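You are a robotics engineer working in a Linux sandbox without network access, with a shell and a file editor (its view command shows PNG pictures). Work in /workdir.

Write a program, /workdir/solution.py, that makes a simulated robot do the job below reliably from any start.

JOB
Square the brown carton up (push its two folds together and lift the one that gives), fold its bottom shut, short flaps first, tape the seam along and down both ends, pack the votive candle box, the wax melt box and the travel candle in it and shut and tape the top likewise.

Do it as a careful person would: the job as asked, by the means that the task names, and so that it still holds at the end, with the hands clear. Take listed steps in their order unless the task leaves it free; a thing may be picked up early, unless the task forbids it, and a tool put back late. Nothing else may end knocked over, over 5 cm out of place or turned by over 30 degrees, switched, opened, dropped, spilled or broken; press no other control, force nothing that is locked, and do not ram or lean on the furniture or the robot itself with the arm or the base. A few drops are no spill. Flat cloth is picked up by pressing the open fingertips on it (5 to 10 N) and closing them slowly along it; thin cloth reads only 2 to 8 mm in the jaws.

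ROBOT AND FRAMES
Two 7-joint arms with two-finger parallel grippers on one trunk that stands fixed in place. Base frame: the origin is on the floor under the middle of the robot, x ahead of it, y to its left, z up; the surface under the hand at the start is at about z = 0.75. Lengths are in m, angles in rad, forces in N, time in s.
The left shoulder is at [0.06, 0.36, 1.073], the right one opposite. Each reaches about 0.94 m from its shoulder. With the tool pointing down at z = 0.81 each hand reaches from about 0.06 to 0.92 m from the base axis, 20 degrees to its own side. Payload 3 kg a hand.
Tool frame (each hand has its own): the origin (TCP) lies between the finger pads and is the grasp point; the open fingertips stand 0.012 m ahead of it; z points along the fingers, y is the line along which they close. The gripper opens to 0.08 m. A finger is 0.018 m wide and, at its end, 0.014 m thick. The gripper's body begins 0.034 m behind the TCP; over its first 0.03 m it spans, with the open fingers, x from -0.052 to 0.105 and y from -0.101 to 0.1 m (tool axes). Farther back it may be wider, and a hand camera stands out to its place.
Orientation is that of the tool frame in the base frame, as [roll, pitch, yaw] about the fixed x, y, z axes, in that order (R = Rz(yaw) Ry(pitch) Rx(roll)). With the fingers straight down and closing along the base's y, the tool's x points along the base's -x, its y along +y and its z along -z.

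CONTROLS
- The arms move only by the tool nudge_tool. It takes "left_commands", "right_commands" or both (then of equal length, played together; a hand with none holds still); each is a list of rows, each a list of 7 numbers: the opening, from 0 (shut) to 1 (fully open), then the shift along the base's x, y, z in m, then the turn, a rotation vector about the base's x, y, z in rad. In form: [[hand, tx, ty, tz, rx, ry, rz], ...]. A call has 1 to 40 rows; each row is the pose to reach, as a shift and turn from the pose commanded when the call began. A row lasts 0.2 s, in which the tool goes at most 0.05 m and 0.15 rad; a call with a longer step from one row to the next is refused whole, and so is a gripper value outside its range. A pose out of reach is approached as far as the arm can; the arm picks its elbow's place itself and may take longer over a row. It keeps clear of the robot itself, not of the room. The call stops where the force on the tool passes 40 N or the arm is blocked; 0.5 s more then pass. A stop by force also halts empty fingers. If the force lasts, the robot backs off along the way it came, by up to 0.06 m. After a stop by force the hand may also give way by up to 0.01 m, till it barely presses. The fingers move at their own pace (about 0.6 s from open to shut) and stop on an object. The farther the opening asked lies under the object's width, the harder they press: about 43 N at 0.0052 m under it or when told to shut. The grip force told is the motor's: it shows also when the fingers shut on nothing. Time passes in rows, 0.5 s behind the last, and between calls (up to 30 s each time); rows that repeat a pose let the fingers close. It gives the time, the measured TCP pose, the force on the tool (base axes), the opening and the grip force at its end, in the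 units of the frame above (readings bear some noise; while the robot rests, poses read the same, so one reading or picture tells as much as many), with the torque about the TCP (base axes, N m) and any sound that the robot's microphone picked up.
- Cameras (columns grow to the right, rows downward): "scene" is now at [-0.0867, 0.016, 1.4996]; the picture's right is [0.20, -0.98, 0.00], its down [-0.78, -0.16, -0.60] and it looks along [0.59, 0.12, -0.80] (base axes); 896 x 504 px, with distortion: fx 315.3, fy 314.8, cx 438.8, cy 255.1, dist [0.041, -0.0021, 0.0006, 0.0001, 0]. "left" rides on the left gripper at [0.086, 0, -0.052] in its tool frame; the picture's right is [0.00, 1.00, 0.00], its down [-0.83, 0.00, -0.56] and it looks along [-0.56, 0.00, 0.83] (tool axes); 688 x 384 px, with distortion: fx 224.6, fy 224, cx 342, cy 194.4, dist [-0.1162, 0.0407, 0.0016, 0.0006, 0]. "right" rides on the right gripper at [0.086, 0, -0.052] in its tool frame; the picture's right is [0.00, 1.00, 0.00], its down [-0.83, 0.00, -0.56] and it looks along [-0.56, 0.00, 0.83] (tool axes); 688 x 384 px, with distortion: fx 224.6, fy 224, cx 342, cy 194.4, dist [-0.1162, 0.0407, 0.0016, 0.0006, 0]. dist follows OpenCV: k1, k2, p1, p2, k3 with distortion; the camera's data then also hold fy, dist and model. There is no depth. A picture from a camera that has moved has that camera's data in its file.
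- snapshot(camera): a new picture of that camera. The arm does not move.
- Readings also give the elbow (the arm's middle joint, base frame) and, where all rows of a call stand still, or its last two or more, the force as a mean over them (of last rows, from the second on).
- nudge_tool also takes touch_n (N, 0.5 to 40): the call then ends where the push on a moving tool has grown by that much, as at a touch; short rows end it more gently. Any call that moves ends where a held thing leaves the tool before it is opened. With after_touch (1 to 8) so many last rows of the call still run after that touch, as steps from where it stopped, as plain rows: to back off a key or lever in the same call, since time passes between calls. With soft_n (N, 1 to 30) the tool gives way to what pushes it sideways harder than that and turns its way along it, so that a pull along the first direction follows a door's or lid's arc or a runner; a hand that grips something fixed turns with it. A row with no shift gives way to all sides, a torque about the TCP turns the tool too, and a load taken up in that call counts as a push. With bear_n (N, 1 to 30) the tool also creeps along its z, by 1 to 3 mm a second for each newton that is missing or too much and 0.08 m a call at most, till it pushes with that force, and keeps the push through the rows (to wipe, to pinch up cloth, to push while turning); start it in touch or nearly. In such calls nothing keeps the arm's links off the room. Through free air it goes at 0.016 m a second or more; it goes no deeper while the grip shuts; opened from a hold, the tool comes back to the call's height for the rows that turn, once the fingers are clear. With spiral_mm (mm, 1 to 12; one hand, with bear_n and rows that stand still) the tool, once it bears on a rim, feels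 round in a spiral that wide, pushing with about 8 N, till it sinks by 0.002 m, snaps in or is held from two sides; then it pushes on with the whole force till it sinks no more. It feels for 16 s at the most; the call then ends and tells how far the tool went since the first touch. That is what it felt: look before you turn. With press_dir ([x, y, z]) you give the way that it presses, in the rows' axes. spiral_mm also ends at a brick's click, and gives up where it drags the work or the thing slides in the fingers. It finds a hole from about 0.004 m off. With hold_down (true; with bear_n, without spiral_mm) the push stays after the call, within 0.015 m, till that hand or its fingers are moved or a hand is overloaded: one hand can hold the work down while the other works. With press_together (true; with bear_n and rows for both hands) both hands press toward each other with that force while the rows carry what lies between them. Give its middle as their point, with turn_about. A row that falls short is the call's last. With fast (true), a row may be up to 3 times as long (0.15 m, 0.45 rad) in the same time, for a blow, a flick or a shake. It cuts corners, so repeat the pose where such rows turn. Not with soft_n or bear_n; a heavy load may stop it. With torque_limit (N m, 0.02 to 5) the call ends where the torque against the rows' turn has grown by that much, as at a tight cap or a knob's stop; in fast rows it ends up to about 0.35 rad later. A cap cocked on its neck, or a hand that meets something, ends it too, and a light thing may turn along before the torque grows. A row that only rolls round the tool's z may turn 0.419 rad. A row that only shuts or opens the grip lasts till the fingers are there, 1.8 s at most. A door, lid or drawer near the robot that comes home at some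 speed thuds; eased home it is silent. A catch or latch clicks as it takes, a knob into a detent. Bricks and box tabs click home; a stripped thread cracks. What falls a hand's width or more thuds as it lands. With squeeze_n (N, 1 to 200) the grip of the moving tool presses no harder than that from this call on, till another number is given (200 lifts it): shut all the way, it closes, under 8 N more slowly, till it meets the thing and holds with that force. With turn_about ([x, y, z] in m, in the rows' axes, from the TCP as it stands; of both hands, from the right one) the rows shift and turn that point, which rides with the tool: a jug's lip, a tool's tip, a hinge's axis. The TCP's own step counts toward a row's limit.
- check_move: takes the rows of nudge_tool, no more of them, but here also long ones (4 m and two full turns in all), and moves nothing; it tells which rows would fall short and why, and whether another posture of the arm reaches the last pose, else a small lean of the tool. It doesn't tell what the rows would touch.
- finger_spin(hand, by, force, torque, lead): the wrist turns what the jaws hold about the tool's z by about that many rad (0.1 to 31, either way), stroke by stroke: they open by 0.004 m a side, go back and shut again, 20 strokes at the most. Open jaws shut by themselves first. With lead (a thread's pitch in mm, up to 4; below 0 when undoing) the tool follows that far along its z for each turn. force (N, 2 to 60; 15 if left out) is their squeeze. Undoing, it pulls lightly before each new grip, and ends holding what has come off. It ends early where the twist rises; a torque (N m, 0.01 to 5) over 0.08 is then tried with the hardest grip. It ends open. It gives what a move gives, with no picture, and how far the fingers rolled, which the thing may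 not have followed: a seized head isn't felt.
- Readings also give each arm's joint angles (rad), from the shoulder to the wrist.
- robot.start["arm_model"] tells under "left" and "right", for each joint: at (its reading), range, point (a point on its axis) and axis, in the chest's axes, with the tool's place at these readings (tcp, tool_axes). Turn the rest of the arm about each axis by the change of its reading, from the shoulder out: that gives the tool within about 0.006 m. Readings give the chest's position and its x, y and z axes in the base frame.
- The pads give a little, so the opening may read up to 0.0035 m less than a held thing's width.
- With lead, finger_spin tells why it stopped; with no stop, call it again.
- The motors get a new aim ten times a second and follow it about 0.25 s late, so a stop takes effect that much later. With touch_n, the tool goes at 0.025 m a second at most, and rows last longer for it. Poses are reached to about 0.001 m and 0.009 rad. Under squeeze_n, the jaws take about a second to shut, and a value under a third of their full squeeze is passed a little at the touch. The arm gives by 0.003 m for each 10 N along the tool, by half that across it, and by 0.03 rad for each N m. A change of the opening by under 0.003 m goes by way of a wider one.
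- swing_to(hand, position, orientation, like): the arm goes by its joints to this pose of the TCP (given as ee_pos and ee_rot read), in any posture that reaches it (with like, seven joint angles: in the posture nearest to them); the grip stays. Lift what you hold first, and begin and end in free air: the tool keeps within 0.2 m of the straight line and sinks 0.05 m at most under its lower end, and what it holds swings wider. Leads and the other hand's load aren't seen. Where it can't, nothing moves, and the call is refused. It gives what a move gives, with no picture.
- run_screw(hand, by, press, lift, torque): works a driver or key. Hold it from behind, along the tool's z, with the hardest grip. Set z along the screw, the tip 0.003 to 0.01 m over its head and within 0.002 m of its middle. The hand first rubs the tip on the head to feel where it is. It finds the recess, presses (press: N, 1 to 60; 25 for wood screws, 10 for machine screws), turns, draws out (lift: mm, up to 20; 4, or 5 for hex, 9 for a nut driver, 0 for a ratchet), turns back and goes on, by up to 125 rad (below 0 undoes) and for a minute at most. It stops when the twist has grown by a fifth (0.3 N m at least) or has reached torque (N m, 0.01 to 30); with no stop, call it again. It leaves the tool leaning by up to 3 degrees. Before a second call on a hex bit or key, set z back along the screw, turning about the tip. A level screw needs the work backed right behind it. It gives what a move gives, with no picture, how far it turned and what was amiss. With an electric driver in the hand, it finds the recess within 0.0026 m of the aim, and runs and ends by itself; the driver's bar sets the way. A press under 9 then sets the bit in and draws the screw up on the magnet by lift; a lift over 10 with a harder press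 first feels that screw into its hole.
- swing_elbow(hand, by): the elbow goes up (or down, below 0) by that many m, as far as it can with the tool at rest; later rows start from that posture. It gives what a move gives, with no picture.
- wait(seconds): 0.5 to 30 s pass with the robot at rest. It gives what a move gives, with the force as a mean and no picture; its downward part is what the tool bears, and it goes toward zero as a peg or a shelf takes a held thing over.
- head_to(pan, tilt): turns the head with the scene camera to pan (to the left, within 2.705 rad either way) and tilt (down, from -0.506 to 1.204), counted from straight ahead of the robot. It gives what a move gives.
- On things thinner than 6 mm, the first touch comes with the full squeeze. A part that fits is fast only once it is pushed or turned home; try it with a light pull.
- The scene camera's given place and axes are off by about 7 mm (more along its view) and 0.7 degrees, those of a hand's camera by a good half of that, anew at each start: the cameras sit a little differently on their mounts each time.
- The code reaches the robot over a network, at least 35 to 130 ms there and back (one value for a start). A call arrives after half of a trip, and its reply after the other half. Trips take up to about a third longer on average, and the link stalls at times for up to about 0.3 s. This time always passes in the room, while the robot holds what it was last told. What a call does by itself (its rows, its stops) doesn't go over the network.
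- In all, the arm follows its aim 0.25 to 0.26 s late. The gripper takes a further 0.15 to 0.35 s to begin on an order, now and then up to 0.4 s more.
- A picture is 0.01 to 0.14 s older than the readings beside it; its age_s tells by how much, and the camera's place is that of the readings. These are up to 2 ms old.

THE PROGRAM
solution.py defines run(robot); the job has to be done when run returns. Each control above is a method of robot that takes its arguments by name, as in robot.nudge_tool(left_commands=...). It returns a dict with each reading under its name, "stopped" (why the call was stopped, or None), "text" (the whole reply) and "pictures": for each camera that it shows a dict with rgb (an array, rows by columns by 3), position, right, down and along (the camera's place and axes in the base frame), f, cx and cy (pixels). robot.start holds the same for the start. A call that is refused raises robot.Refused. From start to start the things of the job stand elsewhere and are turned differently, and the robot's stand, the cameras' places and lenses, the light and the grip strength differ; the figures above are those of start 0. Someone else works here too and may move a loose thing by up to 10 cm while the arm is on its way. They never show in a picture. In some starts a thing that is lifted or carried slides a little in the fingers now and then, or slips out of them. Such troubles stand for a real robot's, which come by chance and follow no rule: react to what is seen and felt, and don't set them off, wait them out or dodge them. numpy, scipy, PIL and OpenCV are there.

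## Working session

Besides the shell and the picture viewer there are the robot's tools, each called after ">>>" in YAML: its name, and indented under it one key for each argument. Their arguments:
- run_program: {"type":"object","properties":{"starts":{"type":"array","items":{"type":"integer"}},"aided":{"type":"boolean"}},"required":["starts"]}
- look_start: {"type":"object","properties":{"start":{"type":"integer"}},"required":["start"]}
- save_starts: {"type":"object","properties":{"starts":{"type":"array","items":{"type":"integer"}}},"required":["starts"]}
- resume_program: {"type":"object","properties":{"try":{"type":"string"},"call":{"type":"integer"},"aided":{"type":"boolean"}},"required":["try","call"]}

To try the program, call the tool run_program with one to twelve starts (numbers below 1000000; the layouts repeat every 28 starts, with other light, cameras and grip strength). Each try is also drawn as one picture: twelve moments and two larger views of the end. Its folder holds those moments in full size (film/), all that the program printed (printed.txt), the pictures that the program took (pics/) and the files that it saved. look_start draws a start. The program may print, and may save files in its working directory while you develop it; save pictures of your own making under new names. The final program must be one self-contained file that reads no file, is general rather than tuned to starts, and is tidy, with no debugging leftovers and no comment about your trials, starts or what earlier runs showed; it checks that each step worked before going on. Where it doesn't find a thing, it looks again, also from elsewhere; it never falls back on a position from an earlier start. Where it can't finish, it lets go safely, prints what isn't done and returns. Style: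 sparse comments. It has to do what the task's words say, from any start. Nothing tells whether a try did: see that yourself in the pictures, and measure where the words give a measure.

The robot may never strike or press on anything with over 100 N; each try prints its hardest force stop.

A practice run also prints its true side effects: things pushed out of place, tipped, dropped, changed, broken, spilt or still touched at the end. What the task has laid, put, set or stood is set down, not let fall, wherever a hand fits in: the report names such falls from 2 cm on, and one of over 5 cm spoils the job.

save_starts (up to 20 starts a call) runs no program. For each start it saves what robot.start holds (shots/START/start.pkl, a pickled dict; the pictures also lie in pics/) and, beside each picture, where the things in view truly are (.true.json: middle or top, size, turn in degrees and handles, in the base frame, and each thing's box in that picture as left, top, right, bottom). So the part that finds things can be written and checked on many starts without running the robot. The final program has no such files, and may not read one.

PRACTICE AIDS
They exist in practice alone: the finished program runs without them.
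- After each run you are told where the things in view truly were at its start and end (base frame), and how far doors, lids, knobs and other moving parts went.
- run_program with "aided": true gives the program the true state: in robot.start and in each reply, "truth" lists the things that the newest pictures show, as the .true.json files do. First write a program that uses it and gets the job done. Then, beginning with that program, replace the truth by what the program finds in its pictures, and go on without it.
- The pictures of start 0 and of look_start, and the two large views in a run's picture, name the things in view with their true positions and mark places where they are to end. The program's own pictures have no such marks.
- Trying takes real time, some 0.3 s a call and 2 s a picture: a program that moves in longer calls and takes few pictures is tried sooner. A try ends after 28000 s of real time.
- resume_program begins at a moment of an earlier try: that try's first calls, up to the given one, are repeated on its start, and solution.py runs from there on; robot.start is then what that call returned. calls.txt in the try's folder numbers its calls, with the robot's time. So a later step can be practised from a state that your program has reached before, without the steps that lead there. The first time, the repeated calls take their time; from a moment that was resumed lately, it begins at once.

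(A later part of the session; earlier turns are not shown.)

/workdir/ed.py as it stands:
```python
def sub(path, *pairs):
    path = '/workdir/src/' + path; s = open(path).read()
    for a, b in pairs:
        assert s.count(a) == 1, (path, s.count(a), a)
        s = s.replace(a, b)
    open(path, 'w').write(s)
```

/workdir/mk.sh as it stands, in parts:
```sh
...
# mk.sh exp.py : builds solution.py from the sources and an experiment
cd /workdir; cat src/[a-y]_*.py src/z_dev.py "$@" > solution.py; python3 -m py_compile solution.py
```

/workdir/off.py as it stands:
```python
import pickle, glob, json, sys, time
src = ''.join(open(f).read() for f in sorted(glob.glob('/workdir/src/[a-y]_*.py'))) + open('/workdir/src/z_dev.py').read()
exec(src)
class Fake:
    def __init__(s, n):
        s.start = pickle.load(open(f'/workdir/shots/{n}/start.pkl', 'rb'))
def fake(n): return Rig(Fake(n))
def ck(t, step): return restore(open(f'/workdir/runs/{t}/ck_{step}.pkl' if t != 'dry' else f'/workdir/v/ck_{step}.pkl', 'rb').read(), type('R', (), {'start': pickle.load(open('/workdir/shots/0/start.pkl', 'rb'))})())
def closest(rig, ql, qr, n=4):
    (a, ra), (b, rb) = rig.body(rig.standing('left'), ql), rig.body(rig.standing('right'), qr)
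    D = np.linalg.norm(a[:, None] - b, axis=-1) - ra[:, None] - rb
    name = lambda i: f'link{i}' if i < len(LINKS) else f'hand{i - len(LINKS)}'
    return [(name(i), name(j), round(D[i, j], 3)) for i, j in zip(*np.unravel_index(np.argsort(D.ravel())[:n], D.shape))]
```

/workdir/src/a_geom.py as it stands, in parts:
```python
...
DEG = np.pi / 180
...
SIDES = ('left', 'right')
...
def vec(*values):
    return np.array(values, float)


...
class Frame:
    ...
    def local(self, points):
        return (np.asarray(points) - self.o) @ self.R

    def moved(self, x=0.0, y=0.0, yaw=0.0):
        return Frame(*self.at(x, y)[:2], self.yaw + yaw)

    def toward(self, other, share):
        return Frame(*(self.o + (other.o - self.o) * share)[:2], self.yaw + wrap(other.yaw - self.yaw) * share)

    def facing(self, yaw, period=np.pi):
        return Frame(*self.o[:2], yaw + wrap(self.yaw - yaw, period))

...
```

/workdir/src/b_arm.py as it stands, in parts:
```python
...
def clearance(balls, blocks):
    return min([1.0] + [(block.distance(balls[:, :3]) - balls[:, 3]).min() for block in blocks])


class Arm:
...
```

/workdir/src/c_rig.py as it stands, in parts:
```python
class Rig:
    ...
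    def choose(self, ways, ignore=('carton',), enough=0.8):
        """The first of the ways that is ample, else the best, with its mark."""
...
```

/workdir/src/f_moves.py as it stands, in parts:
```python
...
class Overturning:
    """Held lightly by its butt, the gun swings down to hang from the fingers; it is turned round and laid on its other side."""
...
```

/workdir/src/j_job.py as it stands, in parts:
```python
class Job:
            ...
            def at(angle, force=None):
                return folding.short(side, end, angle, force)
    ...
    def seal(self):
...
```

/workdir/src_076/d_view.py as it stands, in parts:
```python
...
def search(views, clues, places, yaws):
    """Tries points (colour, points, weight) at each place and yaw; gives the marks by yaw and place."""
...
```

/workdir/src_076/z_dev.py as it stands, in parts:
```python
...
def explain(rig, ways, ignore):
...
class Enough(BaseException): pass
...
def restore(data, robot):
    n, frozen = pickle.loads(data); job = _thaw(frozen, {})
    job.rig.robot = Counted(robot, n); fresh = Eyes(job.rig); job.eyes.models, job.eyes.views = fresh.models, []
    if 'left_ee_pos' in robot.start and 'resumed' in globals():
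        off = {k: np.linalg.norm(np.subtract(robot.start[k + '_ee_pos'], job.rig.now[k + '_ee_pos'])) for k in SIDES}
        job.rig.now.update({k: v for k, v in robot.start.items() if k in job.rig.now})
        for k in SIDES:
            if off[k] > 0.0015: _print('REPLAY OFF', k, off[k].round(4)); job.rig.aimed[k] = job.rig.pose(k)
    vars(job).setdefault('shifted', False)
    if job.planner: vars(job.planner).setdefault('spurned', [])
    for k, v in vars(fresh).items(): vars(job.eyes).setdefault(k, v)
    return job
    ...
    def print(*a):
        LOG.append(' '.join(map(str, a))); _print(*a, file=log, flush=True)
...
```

```bash
cd /workdir && cat src/d_view.py
```

```text
# Colours as ranges of log(red / green), log(blue / green) and log(green), each counted from the table's.
COLOURS = {
    'table': ((-0.13, 0.17), (-0.17, 0.15), (-9, 9)),
    'card': ((0.28, 0.8), (-0.65, -0.04), (-9, 9)),
    'carton': ((0.26, 1.0), (-1.9, -0.02), (-9, 9)),
    'red': ((1.0, 9), (-0.45, 0.5), (-9, 9)),
    'green': ((-9, -0.17), (-0.8, 0.2), (-9, 9)),
    'purple': ((0.3, 9), (0.5, 9), (-9, 9)),
    'blue': ((-9, 0.1), (0.45, 9), (-9, 9)),
    'white': ((0.12, 0.38), (0.07, 0.34), (-0.35, 9))}
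MOUNT_SPREAD = {'scene': [0.007] * 3 + [0.012] * 3, 'left': [0.004] * 3 + [0.007] * 3, 'right': [0.004] * 3 + [0.007] * 3}


class Camera:
    def __init__(self, name):
        self.name, self.mount, self.table = name, np.zeros(6), vec(-0.25, -0.23, 4.7)


class View:
    """A picture without its distortion; the balls are what hides the room in it."""

    def __init__(self, camera, picture, balls=()):
        self.camera, self.position = camera, np.array(picture['position'], float)
        self.axes = np.column_stack([picture['right'], picture['down'], picture['along']]).astype(float)
        self.focal, self.middle = vec(picture['f'], picture['fy']), vec(picture['cx'], picture['cy'])
        K = np.array([[self.focal[0], 0, self.middle[0]], [0, self.focal[1], self.middle[1]], [0, 0, 1]])
        raw = np.ascontiguousarray(picture['rgb'])
        self.size = raw.shape[1::-1]
        maps = cv2.initUndistortRectifyMap(K, np.array(picture['dist'], float), None, K, self.size, cv2.CV_32FC1)
        self.rgb = cv2.remap(raw, *maps, cv2.INTER_CUBIC).astype(np.float32)
        clear = cv2.erode(cv2.remap(np.ones(raw.shape[:2], np.uint8), *maps, cv2.INTER_NEAREST), np.ones((5, 5)), borderValue=0)
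        for centre, radius in balls:
            at, depth = self.project(centre)
            if depth > radius + 0.02 and np.abs(at).max() < 5000:
                slant = np.linalg.norm(centre - self.position) / depth
                cv2.circle(clear, tuple(map(int, at)), int(self.focal[0] * radius / depth * slant), 0, -1)
        self.clear = clear > 0
        log = np.log(cv2.GaussianBlur(self.rgb, (0, 0), 0.8) + 6)
        tone = np.dstack([log[..., 0] - log[..., 1], log[..., 2] - log[..., 1], log[..., 1]])
        like = (np.abs(tone - camera.table)[..., :2] < 0.16).all(-1) & self.clear
        if like.sum() > 8000:
            camera.table = np.median(tone[like], 0)
        self.tone, self.masks = tone - camera.table, {}

    def mask(self, colour):
        if colour not in self.masks:
            if colour.startswith('not '):
                self.masks[colour] = ~self.mask(colour[4:]) & self.clear
            else:
                low, high = np.array(COLOURS[colour]).T
                self.masks[colour] = ((self.tone > low) & (self.tone < high)).all(-1) & self.clear
        return self.masks[colour]

    def project(self, points, mount=None):
        mount = self.camera.mount if mount is None else mount
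        p = ((points - self.position) @ self.axes - mount[:3]) @ turn(mount[3:])
        return p[..., :2] / np.maximum(p[..., 2:], 1e-3) * self.focal + self.middle, p[..., 2]

    def pick(self, image, pixels):
        at = np.rint(np.clip(pixels, 0, np.subtract(self.size, 1))).astype(int)
        return image[at[..., 1], at[..., 0]]

    def shows(self, colour, points):
        """1 where a point shows the colour, -1 where it shows another, 0 where it is not in view."""
        return self.pick(2 * self.mask(colour).astype(np.int8) - self.clear, self.project(points)[0])

    def cover(self, parts, margin=0.0):
        """The pixels that convex parts fill, but for a margin in metres."""
        cover, nearest = np.zeros(self.size[::-1], np.uint8), 9.0
        for part in parts:
            at, depth = self.project(part)
            if depth.min() > 0.015:
                cv2.fillConvexPoly(cover, cv2.convexHull(np.rint(at).astype(np.int32)), 1)
                nearest = min(nearest, depth.mean())
        return cv2.erode(cover, np.ones((2 * int(self.focal[0] * margin / nearest + 0.99) + 1,) * 2))

    def outline(self, parts):
        """Points on the outline of convex parts: two corner numbers and a share each, and their outward normals."""
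        cover, found, first = np.zeros(self.size[::-1], np.uint8), [], 0
        for part in parts:
            at, depth = self.project(part)
            if depth.min() > 0.015:
                hull = cv2.convexHull(at.astype(np.float32), returnPoints=False).ravel()
                cv2.fillConvexPoly(cover, np.rint(at[hull] * 16).astype(np.int32), 1, shift=4)
                for i, j in zip(hull, np.roll(hull, -1)):
                    along = at[j] - at[i]
                    length = np.linalg.norm(along)
                    n = min(150, int(length / 4 + 0.75))
                    found += [(first + i, first + j, (k + 0.5) / n, along[1] / length, -along[0] / length) for k in range(n)]
            first += len(part)
        found = np.reshape(found, (-1, 5))
        at = self.project(on_edges(np.vstack(parts), found))[0]
        free = (self.pick(cover, at + 2 * found[:, 3:]) == 0) & (self.pick(cover, at + 4 * found[:, 3:]) == 0)
        keep = free & self.pick(self.clear, at)
        return found[keep], at[keep]

    def edges(self, parts, inside, outside, reach):
        """For points of the outline, the nearest place where the one colour gives way to the other."""
        found, at = self.outline(parts)
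        if not len(found):
            return found, at, 0
        normal, offsets = found[:, None, 3:], np.arange(-reach - 4, reach + 5)
        line = at[:, None] + normal * offsets[:, None]
        a, b = self.pick(self.mask(inside), line) * 1.0, self.pick(self.mask(outside), line) * 1.0
        step = sum(a[:, 4 - k:len(offsets) - 4 - k] + b[:, 4 + k:len(offsets) - 4 + k] for k in (1, 2, 3, 4))
        best = np.argmax(step - np.abs(offsets[4:-4]) * 0.8 / reach, 1)
        line = (at + normal[:, 0] * (best - reach)[:, None])[:, None] + normal * np.arange(-3.5, 3.6, 0.5)[:, None]
        colour = cv2.remap(self.rgb, line.astype(np.float32), None, cv2.INTER_LINEAR)
        near, far = colour[:, :3].mean(1), colour[:, -3:].mean(1)
        mix = np.einsum('nki,ni->nk', colour - far[:, None], near - far) / (((near - far) ** 2).sum(1, keepdims=True) + 1)
        edge = line[:, 0] + normal[:, 0] * (0.5 * np.clip(mix, 0, 1).sum(1) - 0.25)[:, None]
        keep = step[np.arange(len(best)), best] >= 6
        return found[keep], edge[keep], len(found)


def on_edges(corners, found):
    a, b = corners[found[:, 0].astype(int)], corners[found[:, 1].astype(int)]
    return a + (b - a) * found[:, 2:3]


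class Model:
    """A thing's looks: convex parts that depend on some values, set down at x, y and yaw."""

    def __init__(self, parts, inside, outside=None, values=(), spread=()):
        self.parts, self.inside, self.outside = parts, inside, outside or 'not ' + inside
        self.values, self.spread, self.play = np.array(values, float), np.array(spread, float), (0.03, 0.03, 0.3)

    def placed(self, state):
        frame = Frame(*state[:3])
        return [frame.o + part @ frame.R.T for part in self.parts(*state[3:])]

    def sample(self, count=60):
        rng, parts = np.random.default_rng(1), self.parts(*self.values)
        sizes = np.array([np.sort(np.ptp(part, axis=0))[1:].prod() for part in parts])
        return np.vstack([rng.dirichlet(np.full(len(part), 1.2 / len(part)), int(np.ceil(count * size / sizes.sum()))) @ part
                          for part, size in zip(parts, sizes)])


class Fit:
    """The states of some models that best explain their outlines; cameras that are named are set right as well."""

    def __init__(self, views, models, frames, cameras=(), reaches=(14, 7, 4)):
        start = np.concatenate([[*f.o[:2], f.yaw, *m.values] for m, f in zip(models, frames)] + [np.zeros(6)] * len(cameras))
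        spread = np.concatenate([[*m.play, *m.spread] for m in models] + [MOUNT_SPREAD[c.name] for c in cameras])
        cuts = np.cumsum([3 + len(m.values) for m in models] + [6] * len(cameras))[:-1]

        def misses(x, pairs):
            blocks = np.split(start + x * spread, cuts)
            corners = [np.vstack(m.placed(state)) for m, state in zip(models, blocks)]
            mounts = dict(zip(cameras, blocks[len(models):]))
            return np.concatenate([((view.project(on_edges(corners[k], found), mounts.get(view.camera))[0] - edge) * found[:, 3:]).sum(1)
                                   for view, k, found, edge, _ in pairs])

        x = np.zeros(len(start))
        x[len(x) - 6 * len(cameras):] = np.ravel([c.mount / MOUNT_SPREAD[c.name] for c in cameras])
        for reach in reaches:
            states = np.split(start + x * spread, cuts)
            pairs = [(view, k, *view.edges(m.placed(states[k]), m.inside, m.outside, reach))
                     for view in views for k, m in enumerate(models)]
            for scale in (reach / 2, reach / 3, reach / 5, reach / 5):
                miss = misses(x, pairs)
                J = np.column_stack([(misses(x + 1e-3 * e, pairs) - miss) / 1e-3 for e in np.eye(len(x))])
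                weight = 0.25 / (1 + (miss / scale) ** 2) ** 2
                H = J.T @ (J * weight[:, None]) + np.eye(len(x))
                x = x - np.linalg.solve(H, J.T @ (weight * miss) + x)
            states = np.split(start + x * spread, cuts)
            for camera, mount in zip(cameras, states[len(models):]):
                camera.mount = mount
        self.states = states[:len(models)]
        self.frame, self.values = Frame(*states[0][:3]), states[0][3:]
        self.doubt = (np.sqrt(np.diag(np.linalg.inv(H))) * spread)[:3]
        self.count = int((np.abs(misses(x, pairs)) < 1.5).sum())
        self.agree = self.count / max(1, sum(len(pair[2]) for pair in pairs))
        self.found = self.count / max(1, sum(pair[4] for pair in pairs))
        self.pairs = pairs  # DEV


def vacant(views, parts, margin):
    """The share of where the parts should be that shows the bare table."""
    covers = [(view.cover(parts, margin) > 0) & view.clear for view in views]
    return max([0.0] + [view.mask('table')[cover].sum() / (cover.sum() + 60) for view, cover in zip(views, covers)])


def search(views, clues, places, yaws):
    """Tries points (colour, points, weight) at each place and yaw; gives the marks by yaw and place."""
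    marks = np.zeros((len(yaws), len(places)))
    for k, yaw in enumerate(yaws):
        for colour, points, weight in clues:
            at = places[:, None] + points @ turn(EZ, yaw).T
            seen = np.array([view.shows(colour, at) for view in views])
            marks[k] += weight * ((seen > 0).sum(0) / np.maximum(np.abs(seen).sum(0), 1)).mean(1)
    return marks


def best_place(views, clues, places, yaws):
    marks = search(views, clues, places, yaws)
    k, i = np.unravel_index(np.argmax(marks), marks.shape)
    return Frame(*places[i, :2], yaws[k]), marks[k, i]


def grid(frame, xs, ys, step):
    x, y = np.meshgrid(np.arange(xs[0], xs[1] + 1e-6, step), np.arange(ys[0], ys[1] + 1e-6, step))
    return frame.o + np.column_stack([x.ravel(), y.ravel()]) @ frame.R[:, :2].T
```

```bash
cd /workdir && grep -l "left the tool" runs/*/log.txt runs/*/printed.txt | xargs -n1 dirname | sort -u | tr '\n' ' '; echo; for d in $(grep -l "left the tool" runs/0[4-7]*/log.txt); do grep -B3 -A12 "left the tool" $d | grep -q "gun" && { echo "-- $d"; grep -n "SEE tape" $d | head -1 | cut -c1-60; grep -A14 "STOP.*left the tool" $d | grep -E "STOP|SEE tape" | cut -c1-90 | head -2; }; done; ls -d runs/07[0-2]_*/ | wc -l; ls runs/0[67]*/ck_*seal.pkl | sed 's/.*start\([0-9]*\).*/\1/' | awk '{print $1%28}' | sort -un | tr '\n' ' '
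```

```text
runs/042_start37 runs/050_start8 runs/057_start30 runs/064_start9 runs/070_start31 runs/070_start38 runs/070_start46 runs/070_start55 runs/072_start43 runs/072_start55 runs/076_start103 runs/076_start105 runs/077_start111 runs/077_start112 runs/077_start114 runs/078_start3 
-- runs/050_start8/log.txt
2:13 SEE tape (0.6240, -0.1824, 4.7) err -9,-0,-0.3 [wax  n5
  STOP 336.9 stopped in row 8 (right hand): the held thing left the tool; the commanded po
-- runs/057_start30/log.txt
2:13 SEE tape (0.5648, -0.1744, 7.9) err -2,-1,-0.1 [wax  n2
-- runs/064_start9/log.txt
12:272 SEE tape (0.4325, -0.2324, 5.3) err -0,-0,0.3 [tape n
  STOP 288.7 stopped in row 14 (right hand): the held thing left the tool; the commanded p
298 SEE tape (0.3835, -0.3026, 7.0) err -1,-1,0.0 [tape n5 a0.33 f0.04; tape n125 a0.96 f0
-- runs/070_start38/log.txt
2:13 SEE tape (0.4129, -0.1270, -3.4) err -3,-1,-0.4 [wax  n
  STOP 341.4 stopped in row 2 (right hand): the held thing left the tool; the commanded po
350 SEE tape (0.3760, -0.1375, -4.0) err -3,0,-0.0 [tape n13 a0.38 f0.06; tape n133 a0.92 
-- runs/072_start43/log.txt
2:12 SEE tape (0.4568, -0.2178, 9.3) err -0,1,0.3 [wax  n34 
  STOP 1122.2 stopped in row 17 (right hand): the held thing left the tool; the commanded 
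1126 SEE tape (0.4799, -0.2264, 12.4) err 0,1,0.4 [tape n89 a0.64 f0.45; tape n189 a0.94 f
-- runs/072_start55/log.txt
2:14 SEE tape (0.5284, -0.2208, 5.7) err -0,-1,0.7 [wax  n34
  STOP 281.6 stopped in row 12 (right hand): the held thing left the tool; the commanded p
291 SEE tape (0.5381, -0.2446, -2.6) err  [tape n40 a0.53 f0.42; tape n73 a0.81 f0.74 m0.6
-- runs/078_start3/log.txt
1:9 SEE tape (0.4349, -0.6584, 311.9) err -1,1,-0.1 [wax  n5
  STOP 37.3 stopped in row 26 (right hand): the held thing left the tool; the commanded po
48 SEE tape (0.2125, -0.8030, 67.7) err -156,-292,-54.3 [tape n44 a0.45 f0.19 m0.48; tape 
21
0 1 3 7 8 9 10 12 13 15 16 17 18 22 24 25 26 27 
```

```bash
cd /workdir && nproc && cat > t17.py <<'EOF'
from off import *
import re, multiprocessing as mp
cks = {}
for f in sorted(glob.glob('runs/0[67]*/ck_*seal.pkl')):
    n = int(re.search(r'start(\d+)', f)[1]) % 28
    if n not in cks or f[5:8] > cks[n][5:8]: cks[n] = f
def case(a):
    n, k = a
    job = ck(cks[n].split('/')[1], cks[n].split('ck_')[1][:-4]); rig, eyes = job.rig, job.eyes
    rng = np.random.default_rng(100 * n + k); home = eyes.at['tape gun']
    others = [b for name, bs in rig.room.items() if name != 'tape gun' for b in bs]
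    for _ in range(200):
        f = home.toward(eyes.carton.facing(home.yaw).moved(0.05), rng.uniform(0, 0.8)).moved(*rng.normal(0, 0.06, 2), rng.normal(0, 20) * DEG)
        balls = np.array([(*f.at(x, y, 0.03), r) for x, y, r in ((-0.11, 0, 0.015), (-0.05, 0, 0.015), (0.065, -0.027, 0.054), (0.16, 0.025, 0.02))])
        if clearance(balls, others) > 0 and eyes.table.local(f.at(0.04))[0] > 0.02: break
    t = time.time()
    ways = Overturning(f, home).ways(others)
    mark, way = rig.choose(ways, ('tape gun',))
    return f'{n:2d} {f} home {home} {len(ways)} {mark:.2f} {time.time() - t:.0f}s {way and way.side} {way and np.round(way.style[:6], 2)} ' + (explain(rig, ways[:8], ('tape gun',)) if mark < 0.1 else '')
if __name__ == '__main__':
    with mp.Pool(4) as p:
        for r in p.imap(case, [(n, k) for n in sorted(cks) for k in range(int(sys.argv[1]))]): print(r, flush=True)
EOF
OMP_NUM_THREADS=1 timeout 550 python t17.py 2
```

```text
2multiprocessing.pool.RemoteTraceback: 
"""
Traceback (most recent call last):
  File "/workdir/t17.py", line 18, in case
    mark, way = rig.choose(ways, ('tape gun',))
                ~~~~~~~~~~^^^^^^^^^^^^^^^^^^^^^
  File "<string>", line 459, in choose
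  File "<string>", line 263, in spans
  File "<string>", line 263, in <genexpr>
AttributeError: 'Arm' object has no attribute 'shoulder'
"""

The above exception was the direct cause of the following exception:

Traceback (most recent call last):
  File "/workdir/t17.py", line 22, in <module>
    for r in p.imap(case, [(n, k) for n in sorted(cks) for k in range(int(sys.argv[1]))]): print(r, flush=True)
             ~~~~~~^^^^^^^^^^^^^^^^^^^^^^^^^^^^^^^^^^^^^^^^^^^^^^^^^^^^^^^^^^^^^^^^^^^^^^
AttributeError: 'Arm' object has no attribute 'shoulder'
```

```bash
cd /workdir && python - <<'EOF'
from ed import sub
sub('z_dev.py', ("    vars(job).setdefault('shifted', False)\n", "    vars(job).setdefault('shifted', False)\n    for a in job.rig.arm.values(): vars(a).setdefault('shoulder', vec(*a.points[0, :2], job.rig.now['chest position'][2]))\n"))
EOF
sed -i 's/Pool(4)/Pool(2)/' t17.py; OMP_NUM_THREADS=1 timeout 550 python t17.py 2
```

```text
 0 (0.4499, -0.0204, 2.3) home (0.4090, -0.2275, -0.3) 12 -9.00 0s right [0.   3.1  0.55 0.09] cart-32 cart-32 cart-32 cart-32 cart-32 cart-32 cart-32 cart-32multiprocessing.pool.RemoteTraceback: 
"""
Traceback (most recent call last):
  File "/workdir/t17.py", line 18, in case
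    mark, way = rig.choose(ways, ('tape gun',))
                ~~~~~~~~~~^^^^^^^^^^^^^^^^^^^^^
  File "<string>", line 463, in choose
AttributeError: 'Rig' object has no attribute 'balked'
"""

The above exception was the direct cause of the following exception:

Traceback (most recent call last):
  File "/workdir/t17.py", line 22, in <module>
    for r in p.imap(case, [(n, k) for n in sorted(cks) for k in range(int(sys.argv[1]))]): print(r, flush=True)
             ~~~~~~^^^^^^^^^^^^^^^^^^^^^^^^^^^^^^^^^^^^^^^^^^^^^^^^^^^^^^^^^^^^^^^^^^^^^^
AttributeError: 'Rig' object has no attribute 'balked'
```

```bash
cd /workdir && python - <<'EOF'
from ed import sub
sub('z_dev.py', ("    vars(job).setdefault('shifted', False)\n", "    vars(job).setdefault('shifted', False); vars(job.rig).setdefault('balked', []); vars(job.rig).setdefault('entered', {})\n"))
EOF
OMP_NUM_THREADS=1 timeout 550 python t17.py 2 2>&1 | tail -40
```

```text
 0 (0.4499, -0.0204, 2.3) home (0.4090, -0.2275, -0.3) 12 -9.00 0s right [0.   3.1  0.55 0.09] cart-32 cart-32 cart-32 cart-32 cart-32 cart-32 cart-32 cart-32
multiprocessing.pool.RemoteTraceback: 
"""
Traceback (most recent call last):
  File "/workdir/t17.py", line 18, in case
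    mark, way = rig.choose(ways, ('tape gun',))
                ~~~~~~~~~~^^^^^^^^^^^^^^^^^^^^^
  File "<string>", line 464, in choose
  File "<string>", line 449, in best
  File "<string>", line 434, in rate
  File "<string>", line 421, in gaps
ValueError: operands could not be broadcast together with shapes (40,55,46) (48,) 
"""

The above exception was the direct cause of the following exception:

Traceback (most recent call last):
  File "/workdir/t17.py", line 22, in <module>
    for r in p.imap(case, [(n, k) for n in sorted(cks) for k in range(int(sys.argv[1]))]): print(r, flush=True)
             ~~~~~~^^^^^^^^^^^^^^^^^^^^^^^^^^^^^^^^^^^^^^^^^^^^^^^^^^^^^^^^^^^^^^^^^^^^^^
ValueError: operands could not be broadcast together with shapes (40,55,46) (48,) 
```

```bash
cd /workdir && python - <<'EOF'
from ed import sub
sub('z_dev.py', ("    for a in job.rig.arm.values(): vars(a).setdefault('shoulder', vec(*a.points[0, :2], job.rig.now['chest position'][2]))\n", "    job.rig.arm = {s: Arm(s, job.rig.now['arm_model'][s], np.array(job.rig.now['chest position'], float)) for s in SIDES}\n"))
EOF
OMP_NUM_THREADS=1 timeout 550 python t17.py 2 2>&1 | tail -40
```

```text
 0 (0.4499, -0.0204, 2.3) home (0.4090, -0.2275, -0.3) 12 -9.00 0s right [0.   3.1  0.55 0.09] cart-32 cart-32 cart-32 cart-32 cart-32 cart-32 cart-32 cart-32
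 0 (0.4598, -0.1771, 11.6) home (0.4090, -0.2275, -0.3) 36 -0.12 5s right [0.   2.93 0.33 0.13] -0.5q4 -0.9q7 -0.9q7 -0.6q4 -0.1q4 -0.9q7 -0.9q7 -0.4q4
 1 (0.5306, -0.0942, 332.7) home (0.5097, -0.1764, 352.4) 36 -9.00 0s right [0.   3.49 0.33 0.09] cart-41 cart-41 cart-41 cart-41 cart-41 cart-41 cart-41 cart-41
 1 (0.5966, -0.0246, 378.7) home (0.5097, -0.1764, 352.4) 12 -9.00 0s right [0.   2.68 0.55 0.09] cart-40 cart-40 cart-40 cart-40 cart-40 cart-40 cart-40 cart-40
 3 (0.4295, -0.4816, 350.3) home (0.4339, -0.6582, 311.7) 12 -0.20 1s right [0.   2.47 0.55 0.09] cart-7 cart-7 cart-20 cart-20 cart-7 cart-7 cart-20 cart-20
 3 (0.3305, -0.6153, 314.5) home (0.4339, -0.6582, 311.7) 36 0.17 3s right [0.   3.09 0.33 0.09] 
 7 (0.5448, -0.0466, -14.2) home (0.6251, -0.2349, -0.4) 36 -9.00 0s right [0.   3.38 0.33 0.09] cart-71 cart-71 cart-71 cart-71 cart-71 cart-71 cart-71 cart-71
 7 (0.7291, -0.2991, 15.1) home (0.6251, -0.2349, -0.4) 36 0.80 0s right [0.   2.87 0.33 0.09] 
 8 (0.6451, -0.1031, 17.3) home (0.6331, -0.1829, 5.1) 36 0.76 0s right [0.   2.93 0.33 0.09] 
 8 (0.7843, -0.1648, -15.1) home (0.6331, -0.1829, 5.1) 36 -7.99 1s right [0.   3.49 0.33 0.09] -0.9S -0.9S -0.9S -0.9S -0.9S -0.9S -0.9S -0.9S
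 9 (0.3664, -0.2019, 15.6) home (0.4325, -0.2333, 5.1) 36 -0.20 2s right [ 3.14 -3.32  0.33  0.13] -0.7q7 -0.9q7 -0.9q7 -- -0.7q7 -0.9q7 -0.9q7 -0.2q4
 9 (0.4592, -0.1839, 20.3) home (0.4325, -0.2333, 5.1) 36 0.16 4s right [0.   2.88 0.33 0.13] 
10 (0.3336, -0.1164, -20.3) home (0.4129, -0.1270, -3.4) 36 0.67 4s right [ 3.14 -2.85  0.33  0.13] 
10 (0.4280, -0.0873, 23.4) home (0.4129, -0.1270, -3.4) 36 0.76 4s right [0.   2.68 0.33 0.13] 
12 (0.4513, -0.0836, 12.1) home (0.4585, -0.1395, 5.8) 36 0.73 4s right [0.   3.03 0.33 0.13] 
12 (0.4475, -0.0620, -10.8) home (0.4585, -0.1395, 5.8) 36 -9.00 0s right [0.   3.43 0.33 0.09] cart-18 cart-18 cart-18 cart-18 cart-18 cart-18 cart-18 cart-18
13 (0.4898, -0.4572, 338.1) home (0.3978, -0.6121, 311.2) 12 0.39 1s right [ 3.14 -3.61  0.55  0.13] 
13 (0.3257, -0.6091, 306.2) home (0.3978, -0.6121, 311.2) 36 0.14 2s right [0.   3.23 0.33 0.13] 
15 (0.5599, -0.0756, 29.0) home (0.4568, -0.2178, 9.3) 12 0.26 2s right [0.   2.8  0.55 0.13] 
15 (0.5535, -0.1866, 9.1) home (0.4568, -0.2178, 9.3) 36 0.46 5s right [0.   3.14 0.33 0.13] 
16 (0.5688, -0.2088, 354.6) home (0.5660, -0.2698, 344.4) 36 0.85 0s right [0.   2.96 0.33 0.09] 
16 (0.4118, -0.2862, 374.0) home (0.5660, -0.2698, 344.4) 36 -0.07 2s right [0.   2.63 0.33 0.09] -0.1q4 -0.9q7 -0.9q7 -0.1q2 -0.1q4 -0.9q7 -0.9q7 -0.1q4
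17 (0.4206, -0.1810, 13.9) home (0.5112, -0.1696, 6.0) 36 0.54 4s right [0.   3.   0.33 0.09] 
17 (0.5356, -0.0492, -11.7) home (0.5112, -0.1696, 6.0) 24 -9.00 0s right [0.   3.45 0.45 0.09] cart-81 cart-81 cart-81 cart-81 cart-81 cart-81 cart-81 cart-81
18 (0.3928, -0.0261, -0.8) home (0.4496, -0.0614, 13.2) 12 -0.43 1s right [0.   3.39 0.33 0.04] wax -11 wax -11 wax -11 wax -11 wax -11 wax -11 wax -11 wax -11
18 (0.4051, -0.1082, 20.5) home (0.4496, -0.0614, 13.2) 12 0.51 1s right [0.   3.01 0.33 0.04] 
22 (0.5901, -0.4265, 368.2) home (0.3995, -0.5681, 332.2) 12 -9.00 0s right [0.   2.51 0.55 0.09] cart-19 cart-19 cart-19 cart-19 cart-19 cart-19 cart-19 cart-19
22 (0.5207, -0.5343, 392.7) home (0.3995, -0.5681, 332.2) 36 0.19 5s right [0.   2.09 0.33 0.13] 
24 (0.4346, -0.2569, 12.8) home (0.5506, -0.1751, 4.3) 36 0.38 4s right [0.   2.99 0.33 0.09] 
24 (0.6162, -0.0547, 43.5) home (0.5506, -0.1751, 4.3) 12 -8.18 2s right [0.   2.46 0.55 0.09] -0.9S -0.9S -0.9S -0.9S -- -- -- --
25 (0.5204, -0.0336, -1.6) home (0.6471, -0.2003, -3.7) 12 -9.00 0s right [0.   3.1  0.55 0.09] cart-58 cart-58 cart-58 cart-58 cart-58 cart-58 cart-58 cart-58
25 (0.7312, -0.1056, -16.9) home (0.6471, -0.2003, -3.7) 36 0.94 0s right [0.   3.37 0.33 0.09] 
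26 (0.5718, -0.0796, 367.5) home (0.5362, -0.1464, 347.0) 36 -9.00 0s right [0.   2.78 0.33 0.09] cart-19 cart-19 cart-19 cart-19 cart-19 cart-19 cart-19 cart-19
26 (0.5857, -0.1753, 345.9) home (0.5362, -0.1464, 347.0) 36 1.11 0s right [0.   3.16 0.33 0.13] 
27 (0.4950, -0.1619, -33.7) home (0.5758, -0.2251, 22.6) 20 -9.00 0s right [0.   4.12 0.33 0.04] cart-19 cart-19 cart-19 cart-19 cart-19 cart-19 cart-19 cart-19
27 (0.6980, -0.2317, 23.9) home (0.5758, -0.2251, 22.6) 20 0.92 0s right [0.   3.12 0.45 0.13] 
```

```bash
cd /workdir && cat src/g_site.py
```

```text
STANDING = np.array([(0.105 * np.cos(a), 0.105 * np.sin(a), TABLE + z, 0.028) for a in np.arange(20) * np.pi / 10 for z in (0.03, 0.1)]
                    + lattice(both(0.04), both(0.04), [TABLE + 0.03], 0.04))
LYING = np.array(lattice(np.linspace(-0.1085, 0.1085, 12), np.linspace(-0.16, 0.16, 17), [TABLE + 0.005], 0.01))


def swept(ways):
    return np.vstack([hand_balls(way.poses, finger_balls(way.opening), *way.load) for way in ways])


def thinned(balls):
    balls = balls[balls[:, 2] - balls[:, 3] < TABLE + 0.28]
    balls = balls[np.argsort(balls[:, 2] - balls[:, 3])]
    return balls[np.unique(np.round(balls / [0.02, 0.02, 0.03, 0.01]), axis=0, return_index=True)[1]]


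def carried(balls, frames):
    """Balls given about HOME, moved to each of the frames."""
    return np.vstack([np.column_stack([f.o + HOME.local(balls[:, :3]) @ f.R.T, balls[:, 3]]) for f in frames])


def gaps_at(balls, frames, blocks):
    """The clearance of balls given about HOME, if it is under 0.01, at each of the frames."""
    origins, turns, gaps = np.array([f.o for f in frames]), np.array([f.R.T for f in frames]), np.full(len(frames), 0.01)
    for block in blocks:
        low = balls[balls[:, 2] - balls[:, 3] - TABLE < block.middle[2] + block.half[2] + 0.01]
        near = block.distance(origins + EZ * block.middle[2]) < np.hypot(*low[:, :2].T).max(initial=0) + 0.07
        at = origins[near, None] + HOME.local(low[:, :3]) @ turns[near]
        gaps[near] = np.minimum(gaps[near], (block.distance(at) - low[:, 3]).min(1, initial=1))
    return gaps


def route_through(*frames):
    route = [frames[0]]
    for a, b in zip(frames, frames[1:]):
        n = int(max(np.linalg.norm(b.o - a.o) / 0.015, abs(wrap(b.yaw - a.yaw)) / 0.08)) + 1
        route += [a.toward(b, (k + 1) / n) for k in range(n)]
    return route


def strokes_of(route):
    count = int(abs(wrap(route[-1].yaw - route[0].yaw)) / (50 * DEG)) + 1
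    cuts = np.linspace(0, len(route) - 1, count + 1).round().astype(int)
    return [route[a:b + 1] for a, b in zip(cuts, cuts[1:])]


def hands_apart(*poses):
    a, b = (hand_balls([pose]) for pose in poses)
    return (np.linalg.norm(a[:, None, :3] - b[:, :3], axis=-1) - a[:, 3:] - b[:, 3]).min()


class Planner:
    """Finds places for the carton where both arms can work on it, and tells which goods are in the way there."""

    def __init__(self, rig, table):
        self.rig, self.table = rig, table
        self.ignore, self.spurned = ('carton', *GOODS), []

    def fixed(self):
        return [block for name, blocks in self.rig.room.items() if name not in self.ignore for block in blocks]

    def inside(self, point):
        return self.table.local(point)[..., 0]

    def hindering(self, balls):
        return [name for name in GOODS if clearance(balls, self.rig.room.get(name, [])) < 0.003]

    def cut_off(self, name, f, site):
        """Tells if no hand will get at one of the goods once the carton stands open."""
        ways = Carrying(name, self.table).moving_ways(f, f, 0.21, Sight('upright', site, SPREAD))
        return self.rig.choose(ways, (name, 'carton'), 0.3)[0] < 0.3

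    def cramped(self, f):
        return any(self.rig.choose(ways, enough=0.1)[0] < 0.1 for ways in closing_moves(f))

    def landing(self, tube, ends):
        """The first of the ends to which both hands can tip the tube with ease, else the best."""
        def mark(end):
            return min(0.4, *(self.rig.choose(Tipping('tube', tube, end).ways(side), self.ignore, 0.4)[0] for side in SIDES))
        return ends[0] if len(set(ends)) == 1 else max(ends, key=mark)

    def crowding(self, cloud, frames, moved=()):
        """The cost, at each frame, of what the balls of a cloud would meet."""
        costs = 40 * np.maximum(0, 0.003 - gaps_at(cloud, frames, self.fixed()))
        return costs + sum(0.25 * (gaps_at(cloud, frames, self.rig.room.get(name, [])) < 0.003) for name in GOODS if name not in moved)

    def cheapest(self, frames, costs, moves_at, ignore=None):
        """Tries frames in the order of their cost; gives the best one and the ways that were chosen for its moves."""
        spots, best = np.array([[*f.o[:2], f.yaw] for f in frames]), (np.inf, None, None)

        def near(f):
            return np.exp(-(((spots - [*f.o[:2], f.yaw]) / (0.035, 0.035, 9 * DEG)) ** 2).sum(1))

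        costs += 0.5 * sum(map(near, self.spurned))
        for _ in range(40):
            k = np.argmin(costs)
            if costs[k] > min(best[0] - 0.1, 9):
                break
            worst, chosen, moves = 0.8, [], moves_at(frames[k])
            for ways in moves or []:
                mark, way = self.rig.choose(ways, ignore or self.ignore)
                worst, chosen = min(worst, mark), chosen + [way]
                if worst < 0.05 or costs[k] + 2.5 * (0.8 - worst) > best[0]:
                    break
            else:
                if moves:
                    best = costs[k] + 2.5 * (0.8 - worst), frames[k], chosen
            note_site(frames[k], costs[k], worst, chosen, self.rig)  # DEV
            costs += (np.clip(0.8 - worst, 0.1, 1) if moves else 0.5) * near(frames[k])
            costs[k] = np.inf
        if best[1] is None:
            raise Unreachable('there is no room on the table')
        return best[1:]

    def work_site(self):
        places = grid(HOME, (0.36, 0.68), (-0.44, 0.3), 0.015)
        places = places[(self.inside(places) > 0.08) & (self.inside(places) < 0.33)]
        places = places[np.hypot(places[:, 0], np.abs(places[:, 1]) + 0.3) < 0.92]
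        frames = [Frame(x, y, yaw * DEG) for x, y, _ in places for yaw in np.interp(y, [-0.35, -0.1], [20, 3]) + np.array([-6, 0, 6])]
        costs = np.array([0.25 * (((f.o[0] - 0.5) / 0.1) ** 2 + (np.clip(f.o[1] - 0.04, -0.2, 1) / 0.15) ** 2)
                          + 10 * max(0, 0.125 - self.inside(f.o)) for f in frames]) + np.tile([0.05, 0, 0.05], len(places))
        moves = closing_moves(HOME) + [Tipping('side', HOME, HOME).ways(side) for side in SIDES]
        cloud = thinned(np.vstack([swept([ways[1 if ways[0].load else 0] for ways in moves]), STANDING]))
        site, chosen = self.cheapest(frames, costs + self.crowding(cloud, frames), closing_moves)
        return site, np.vstack([swept(chosen), carried(STANDING, [site])])

    def turning_site(self, site, moved):
        frames = [site] + [Frame(x, y, site.yaw + yaw * DEG) for x, y, _ in grid(site, both(0.1), both(0.08), 0.02) for yaw in (-10, 0, 10)]
        frames = [f for f in frames if f is site or self.inside(f.o) > 0.085]
        costs = np.array([0.7 * (f is not site) + 3 * np.linalg.norm(f.o - vec(0.5, site.o[1], TABLE))
                          + abs(f.yaw - site.yaw) * 0.3 for f in frames])
        cloud = thinned(np.vstack([swept([Tipping('side', HOME, HOME).ways(side)[0] for side in SIDES]), STANDING]))
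        f, chosen = self.cheapest(frames, costs + self.crowding(cloud, frames, moved), lambda f: turning_moves(site, f))
        return f, np.vstack([swept(chosen), carried(STANDING, [f, f.toward(site, 0.5)])])

    def drag_route(self, start, end):
        """The shortest route with one bend along which the flat carton meets nothing that has to stay."""
        rim, fixed = LYING[(np.abs(LYING[:, :2]) > [0.1, 0.155]).any(1)], self.fixed()
        least = min(0.004, clearance(carried(rim, [start]), fixed) - 0.002)
        middle = start.toward(end, 0.5)
        bends = [Frame(*p[:2], start.toward(end, share).yaw)
                 for p in grid(middle, both(0.12), both(0.12), 0.02) for share in (0.5, 0.15, 0.85)]
        bends = [bend for bend, gap in zip(bends, gaps_at(rim, bends, fixed)) if gap > least and self.inside(bend.o) > 0.08]
        for bend in sorted(bends, key=lambda b: np.linalg.norm(b.o - middle.o) + 0.03 * abs(wrap(b.yaw - middle.yaw)))[:80]:
            route = route_through(start, bend, end)
            if gaps_at(rim, route, fixed).min() > least:
                return route

    def drag_hands(self, stroke, ignore):
        """Ways for both hands to press on opposite ends of the flat carton, with their mark."""
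        points = [sign * vec(x, y) for x, y in ((0, 0.14), (0.08, 0.135), (-0.08, 0.135), (0.1, 0.09), (-0.1, 0.09)) for sign in (1, -1)]
        across = stroke[len(stroke) // 2].R[1, :2]
        best = -9.0, []
        for point in sorted(points, key=lambda p: -across @ unit(p))[:4]:
            (a, left), (b, right) = (self.rig.choose(drag_ways(stroke, side, point * OUT[side]), ignore, 0.6) for side in SIDES)
            mark = min(a, b, min(hands_apart(p, q) for p, q in zip(left.poses, right.poses)) / 0.03)
            best = (mark, [left, right]) if mark > best[0] or not best[1] else best
            if mark > 0.6:
                break
        return best

    def squaring_site(self, flat, ends, moved):
        def moves_from(f, route):
            squaring = Squaring(f)
            yield from map(squaring.ways, SIDES)
            yield from map(Tipping('tube', squaring.tube(), self.landing(squaring.tube(), ends)).ways, SIDES)
            for stroke in strokes_of(route) if route else ():
                yield from ([way] for way in self.drag_hands(stroke, self.ignore)[1])

        def moves_at(f):
            route = None if f is flat else self.drag_route(flat, f)
            return moves_from(f, route) if route or f is flat else None

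        site = ends[0]
        places = grid(site, both(0.12), both(0.15), 0.015)
        frames = [flat] + [Frame(x, y, yaw * DEG) for x, y, _ in places for yaw in range(-32, 25, 8)]
        frames = [f for f in frames if self.inside(f.o) > 0.08 and self.inside(f.at(0, FOLD)) > -0.04 and abs(wrap(f.yaw)) < 0.7]
        costs = np.array([0.3 * (f is not flat) + np.linalg.norm(f.o - flat.o) + 0.1 * abs(wrap(f.yaw - flat.yaw)) + 0.6 * wrap(f.yaw) ** 2
                          + 2 * np.linalg.norm(f.at(0, 0.03) - site.o) + 6 * max(0, 0.13 - self.inside(f.o)) for f in frames])
        squaring = Squaring(HOME)
        clasps = [way._replace(poses=way.poses[:6])
                  for side in SIDES for way in Tipping('tube', squaring.tube(), squaring.tube()).ways(side)[:1]]
        cloud = thinned(np.vstack([swept(squaring.ways('left')[:1] + squaring.ways('right') + clasps), LYING]))
        f, chosen = self.cheapest(frames, costs + self.crowding(cloud, frames, moved), moves_at)
        if f is flat:
            return f, swept(chosen)
        return f, np.vstack([swept(chosen), carried(LYING, self.drag_route(flat, f)[1:])])

    def parking(self, name, start, site, needed, height, carton):
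        """A free place for one of the goods, out of the balls that the work needs, from where it can be packed."""
        others = [block for key, blocks in self.rig.room.items() if key != name for block in blocks]
        needed = thinned(needed[needed[:, 2] - needed[:, 3] < TABLE + 0.055])
        places = grid(self.table, (0.05, 0.6), (-1.1, -0.135), 0.02)
        places = places[(np.hypot(places[:, 0] - 0.06, np.abs(places[:, 1]) - 0.36) < 0.76)
                        & (np.linalg.norm(places - start.o, axis=1) < 0.6)]
        turns = {round(wrap(yaw - start.yaw, np.pi), 2) for yaw in (start.yaw, self.table.yaw, self.table.yaw + np.pi / 2)}
        frames = [Frame(*p[:2], start.yaw + by) for p in places for by in (turns if 'box' in name else [0])]
        own = np.array(lattice(np.linspace(-1, 1, 3) * (GOODS[name][1][0] - 0.045) / 2, [0], [TABLE + 0.02], 0.038))
        frames = [f for f, gap in zip(frames, gaps_at(own, frames, others))
                  if gap > 0.004 and clearance(needed, blocks_of(name, f)) > 0.012]
        if not frames:
            raise Failed(f'there is no free place for the {name}')
        goods = Carrying(name, self.table)
        hand = thinned(hand_balls([goods.grip(HOME)], finger_balls(1.0)))
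        costs = np.array([np.linalg.norm(f.o - start.o) + np.linalg.norm(f.o - site.o) + 0.05 * abs(f.yaw - start.yaw) for f in frames])
        costs += np.minimum(0.5, 30 * (0.01 - gaps_at(hand, frames, others))) * ('box' in name)
        return self.cheapest(frames, costs, lambda f: [goods.packing_ways(f, site), goods.moving_ways(start, f, height, carton)],
                             (name, 'carton'))[0]
```

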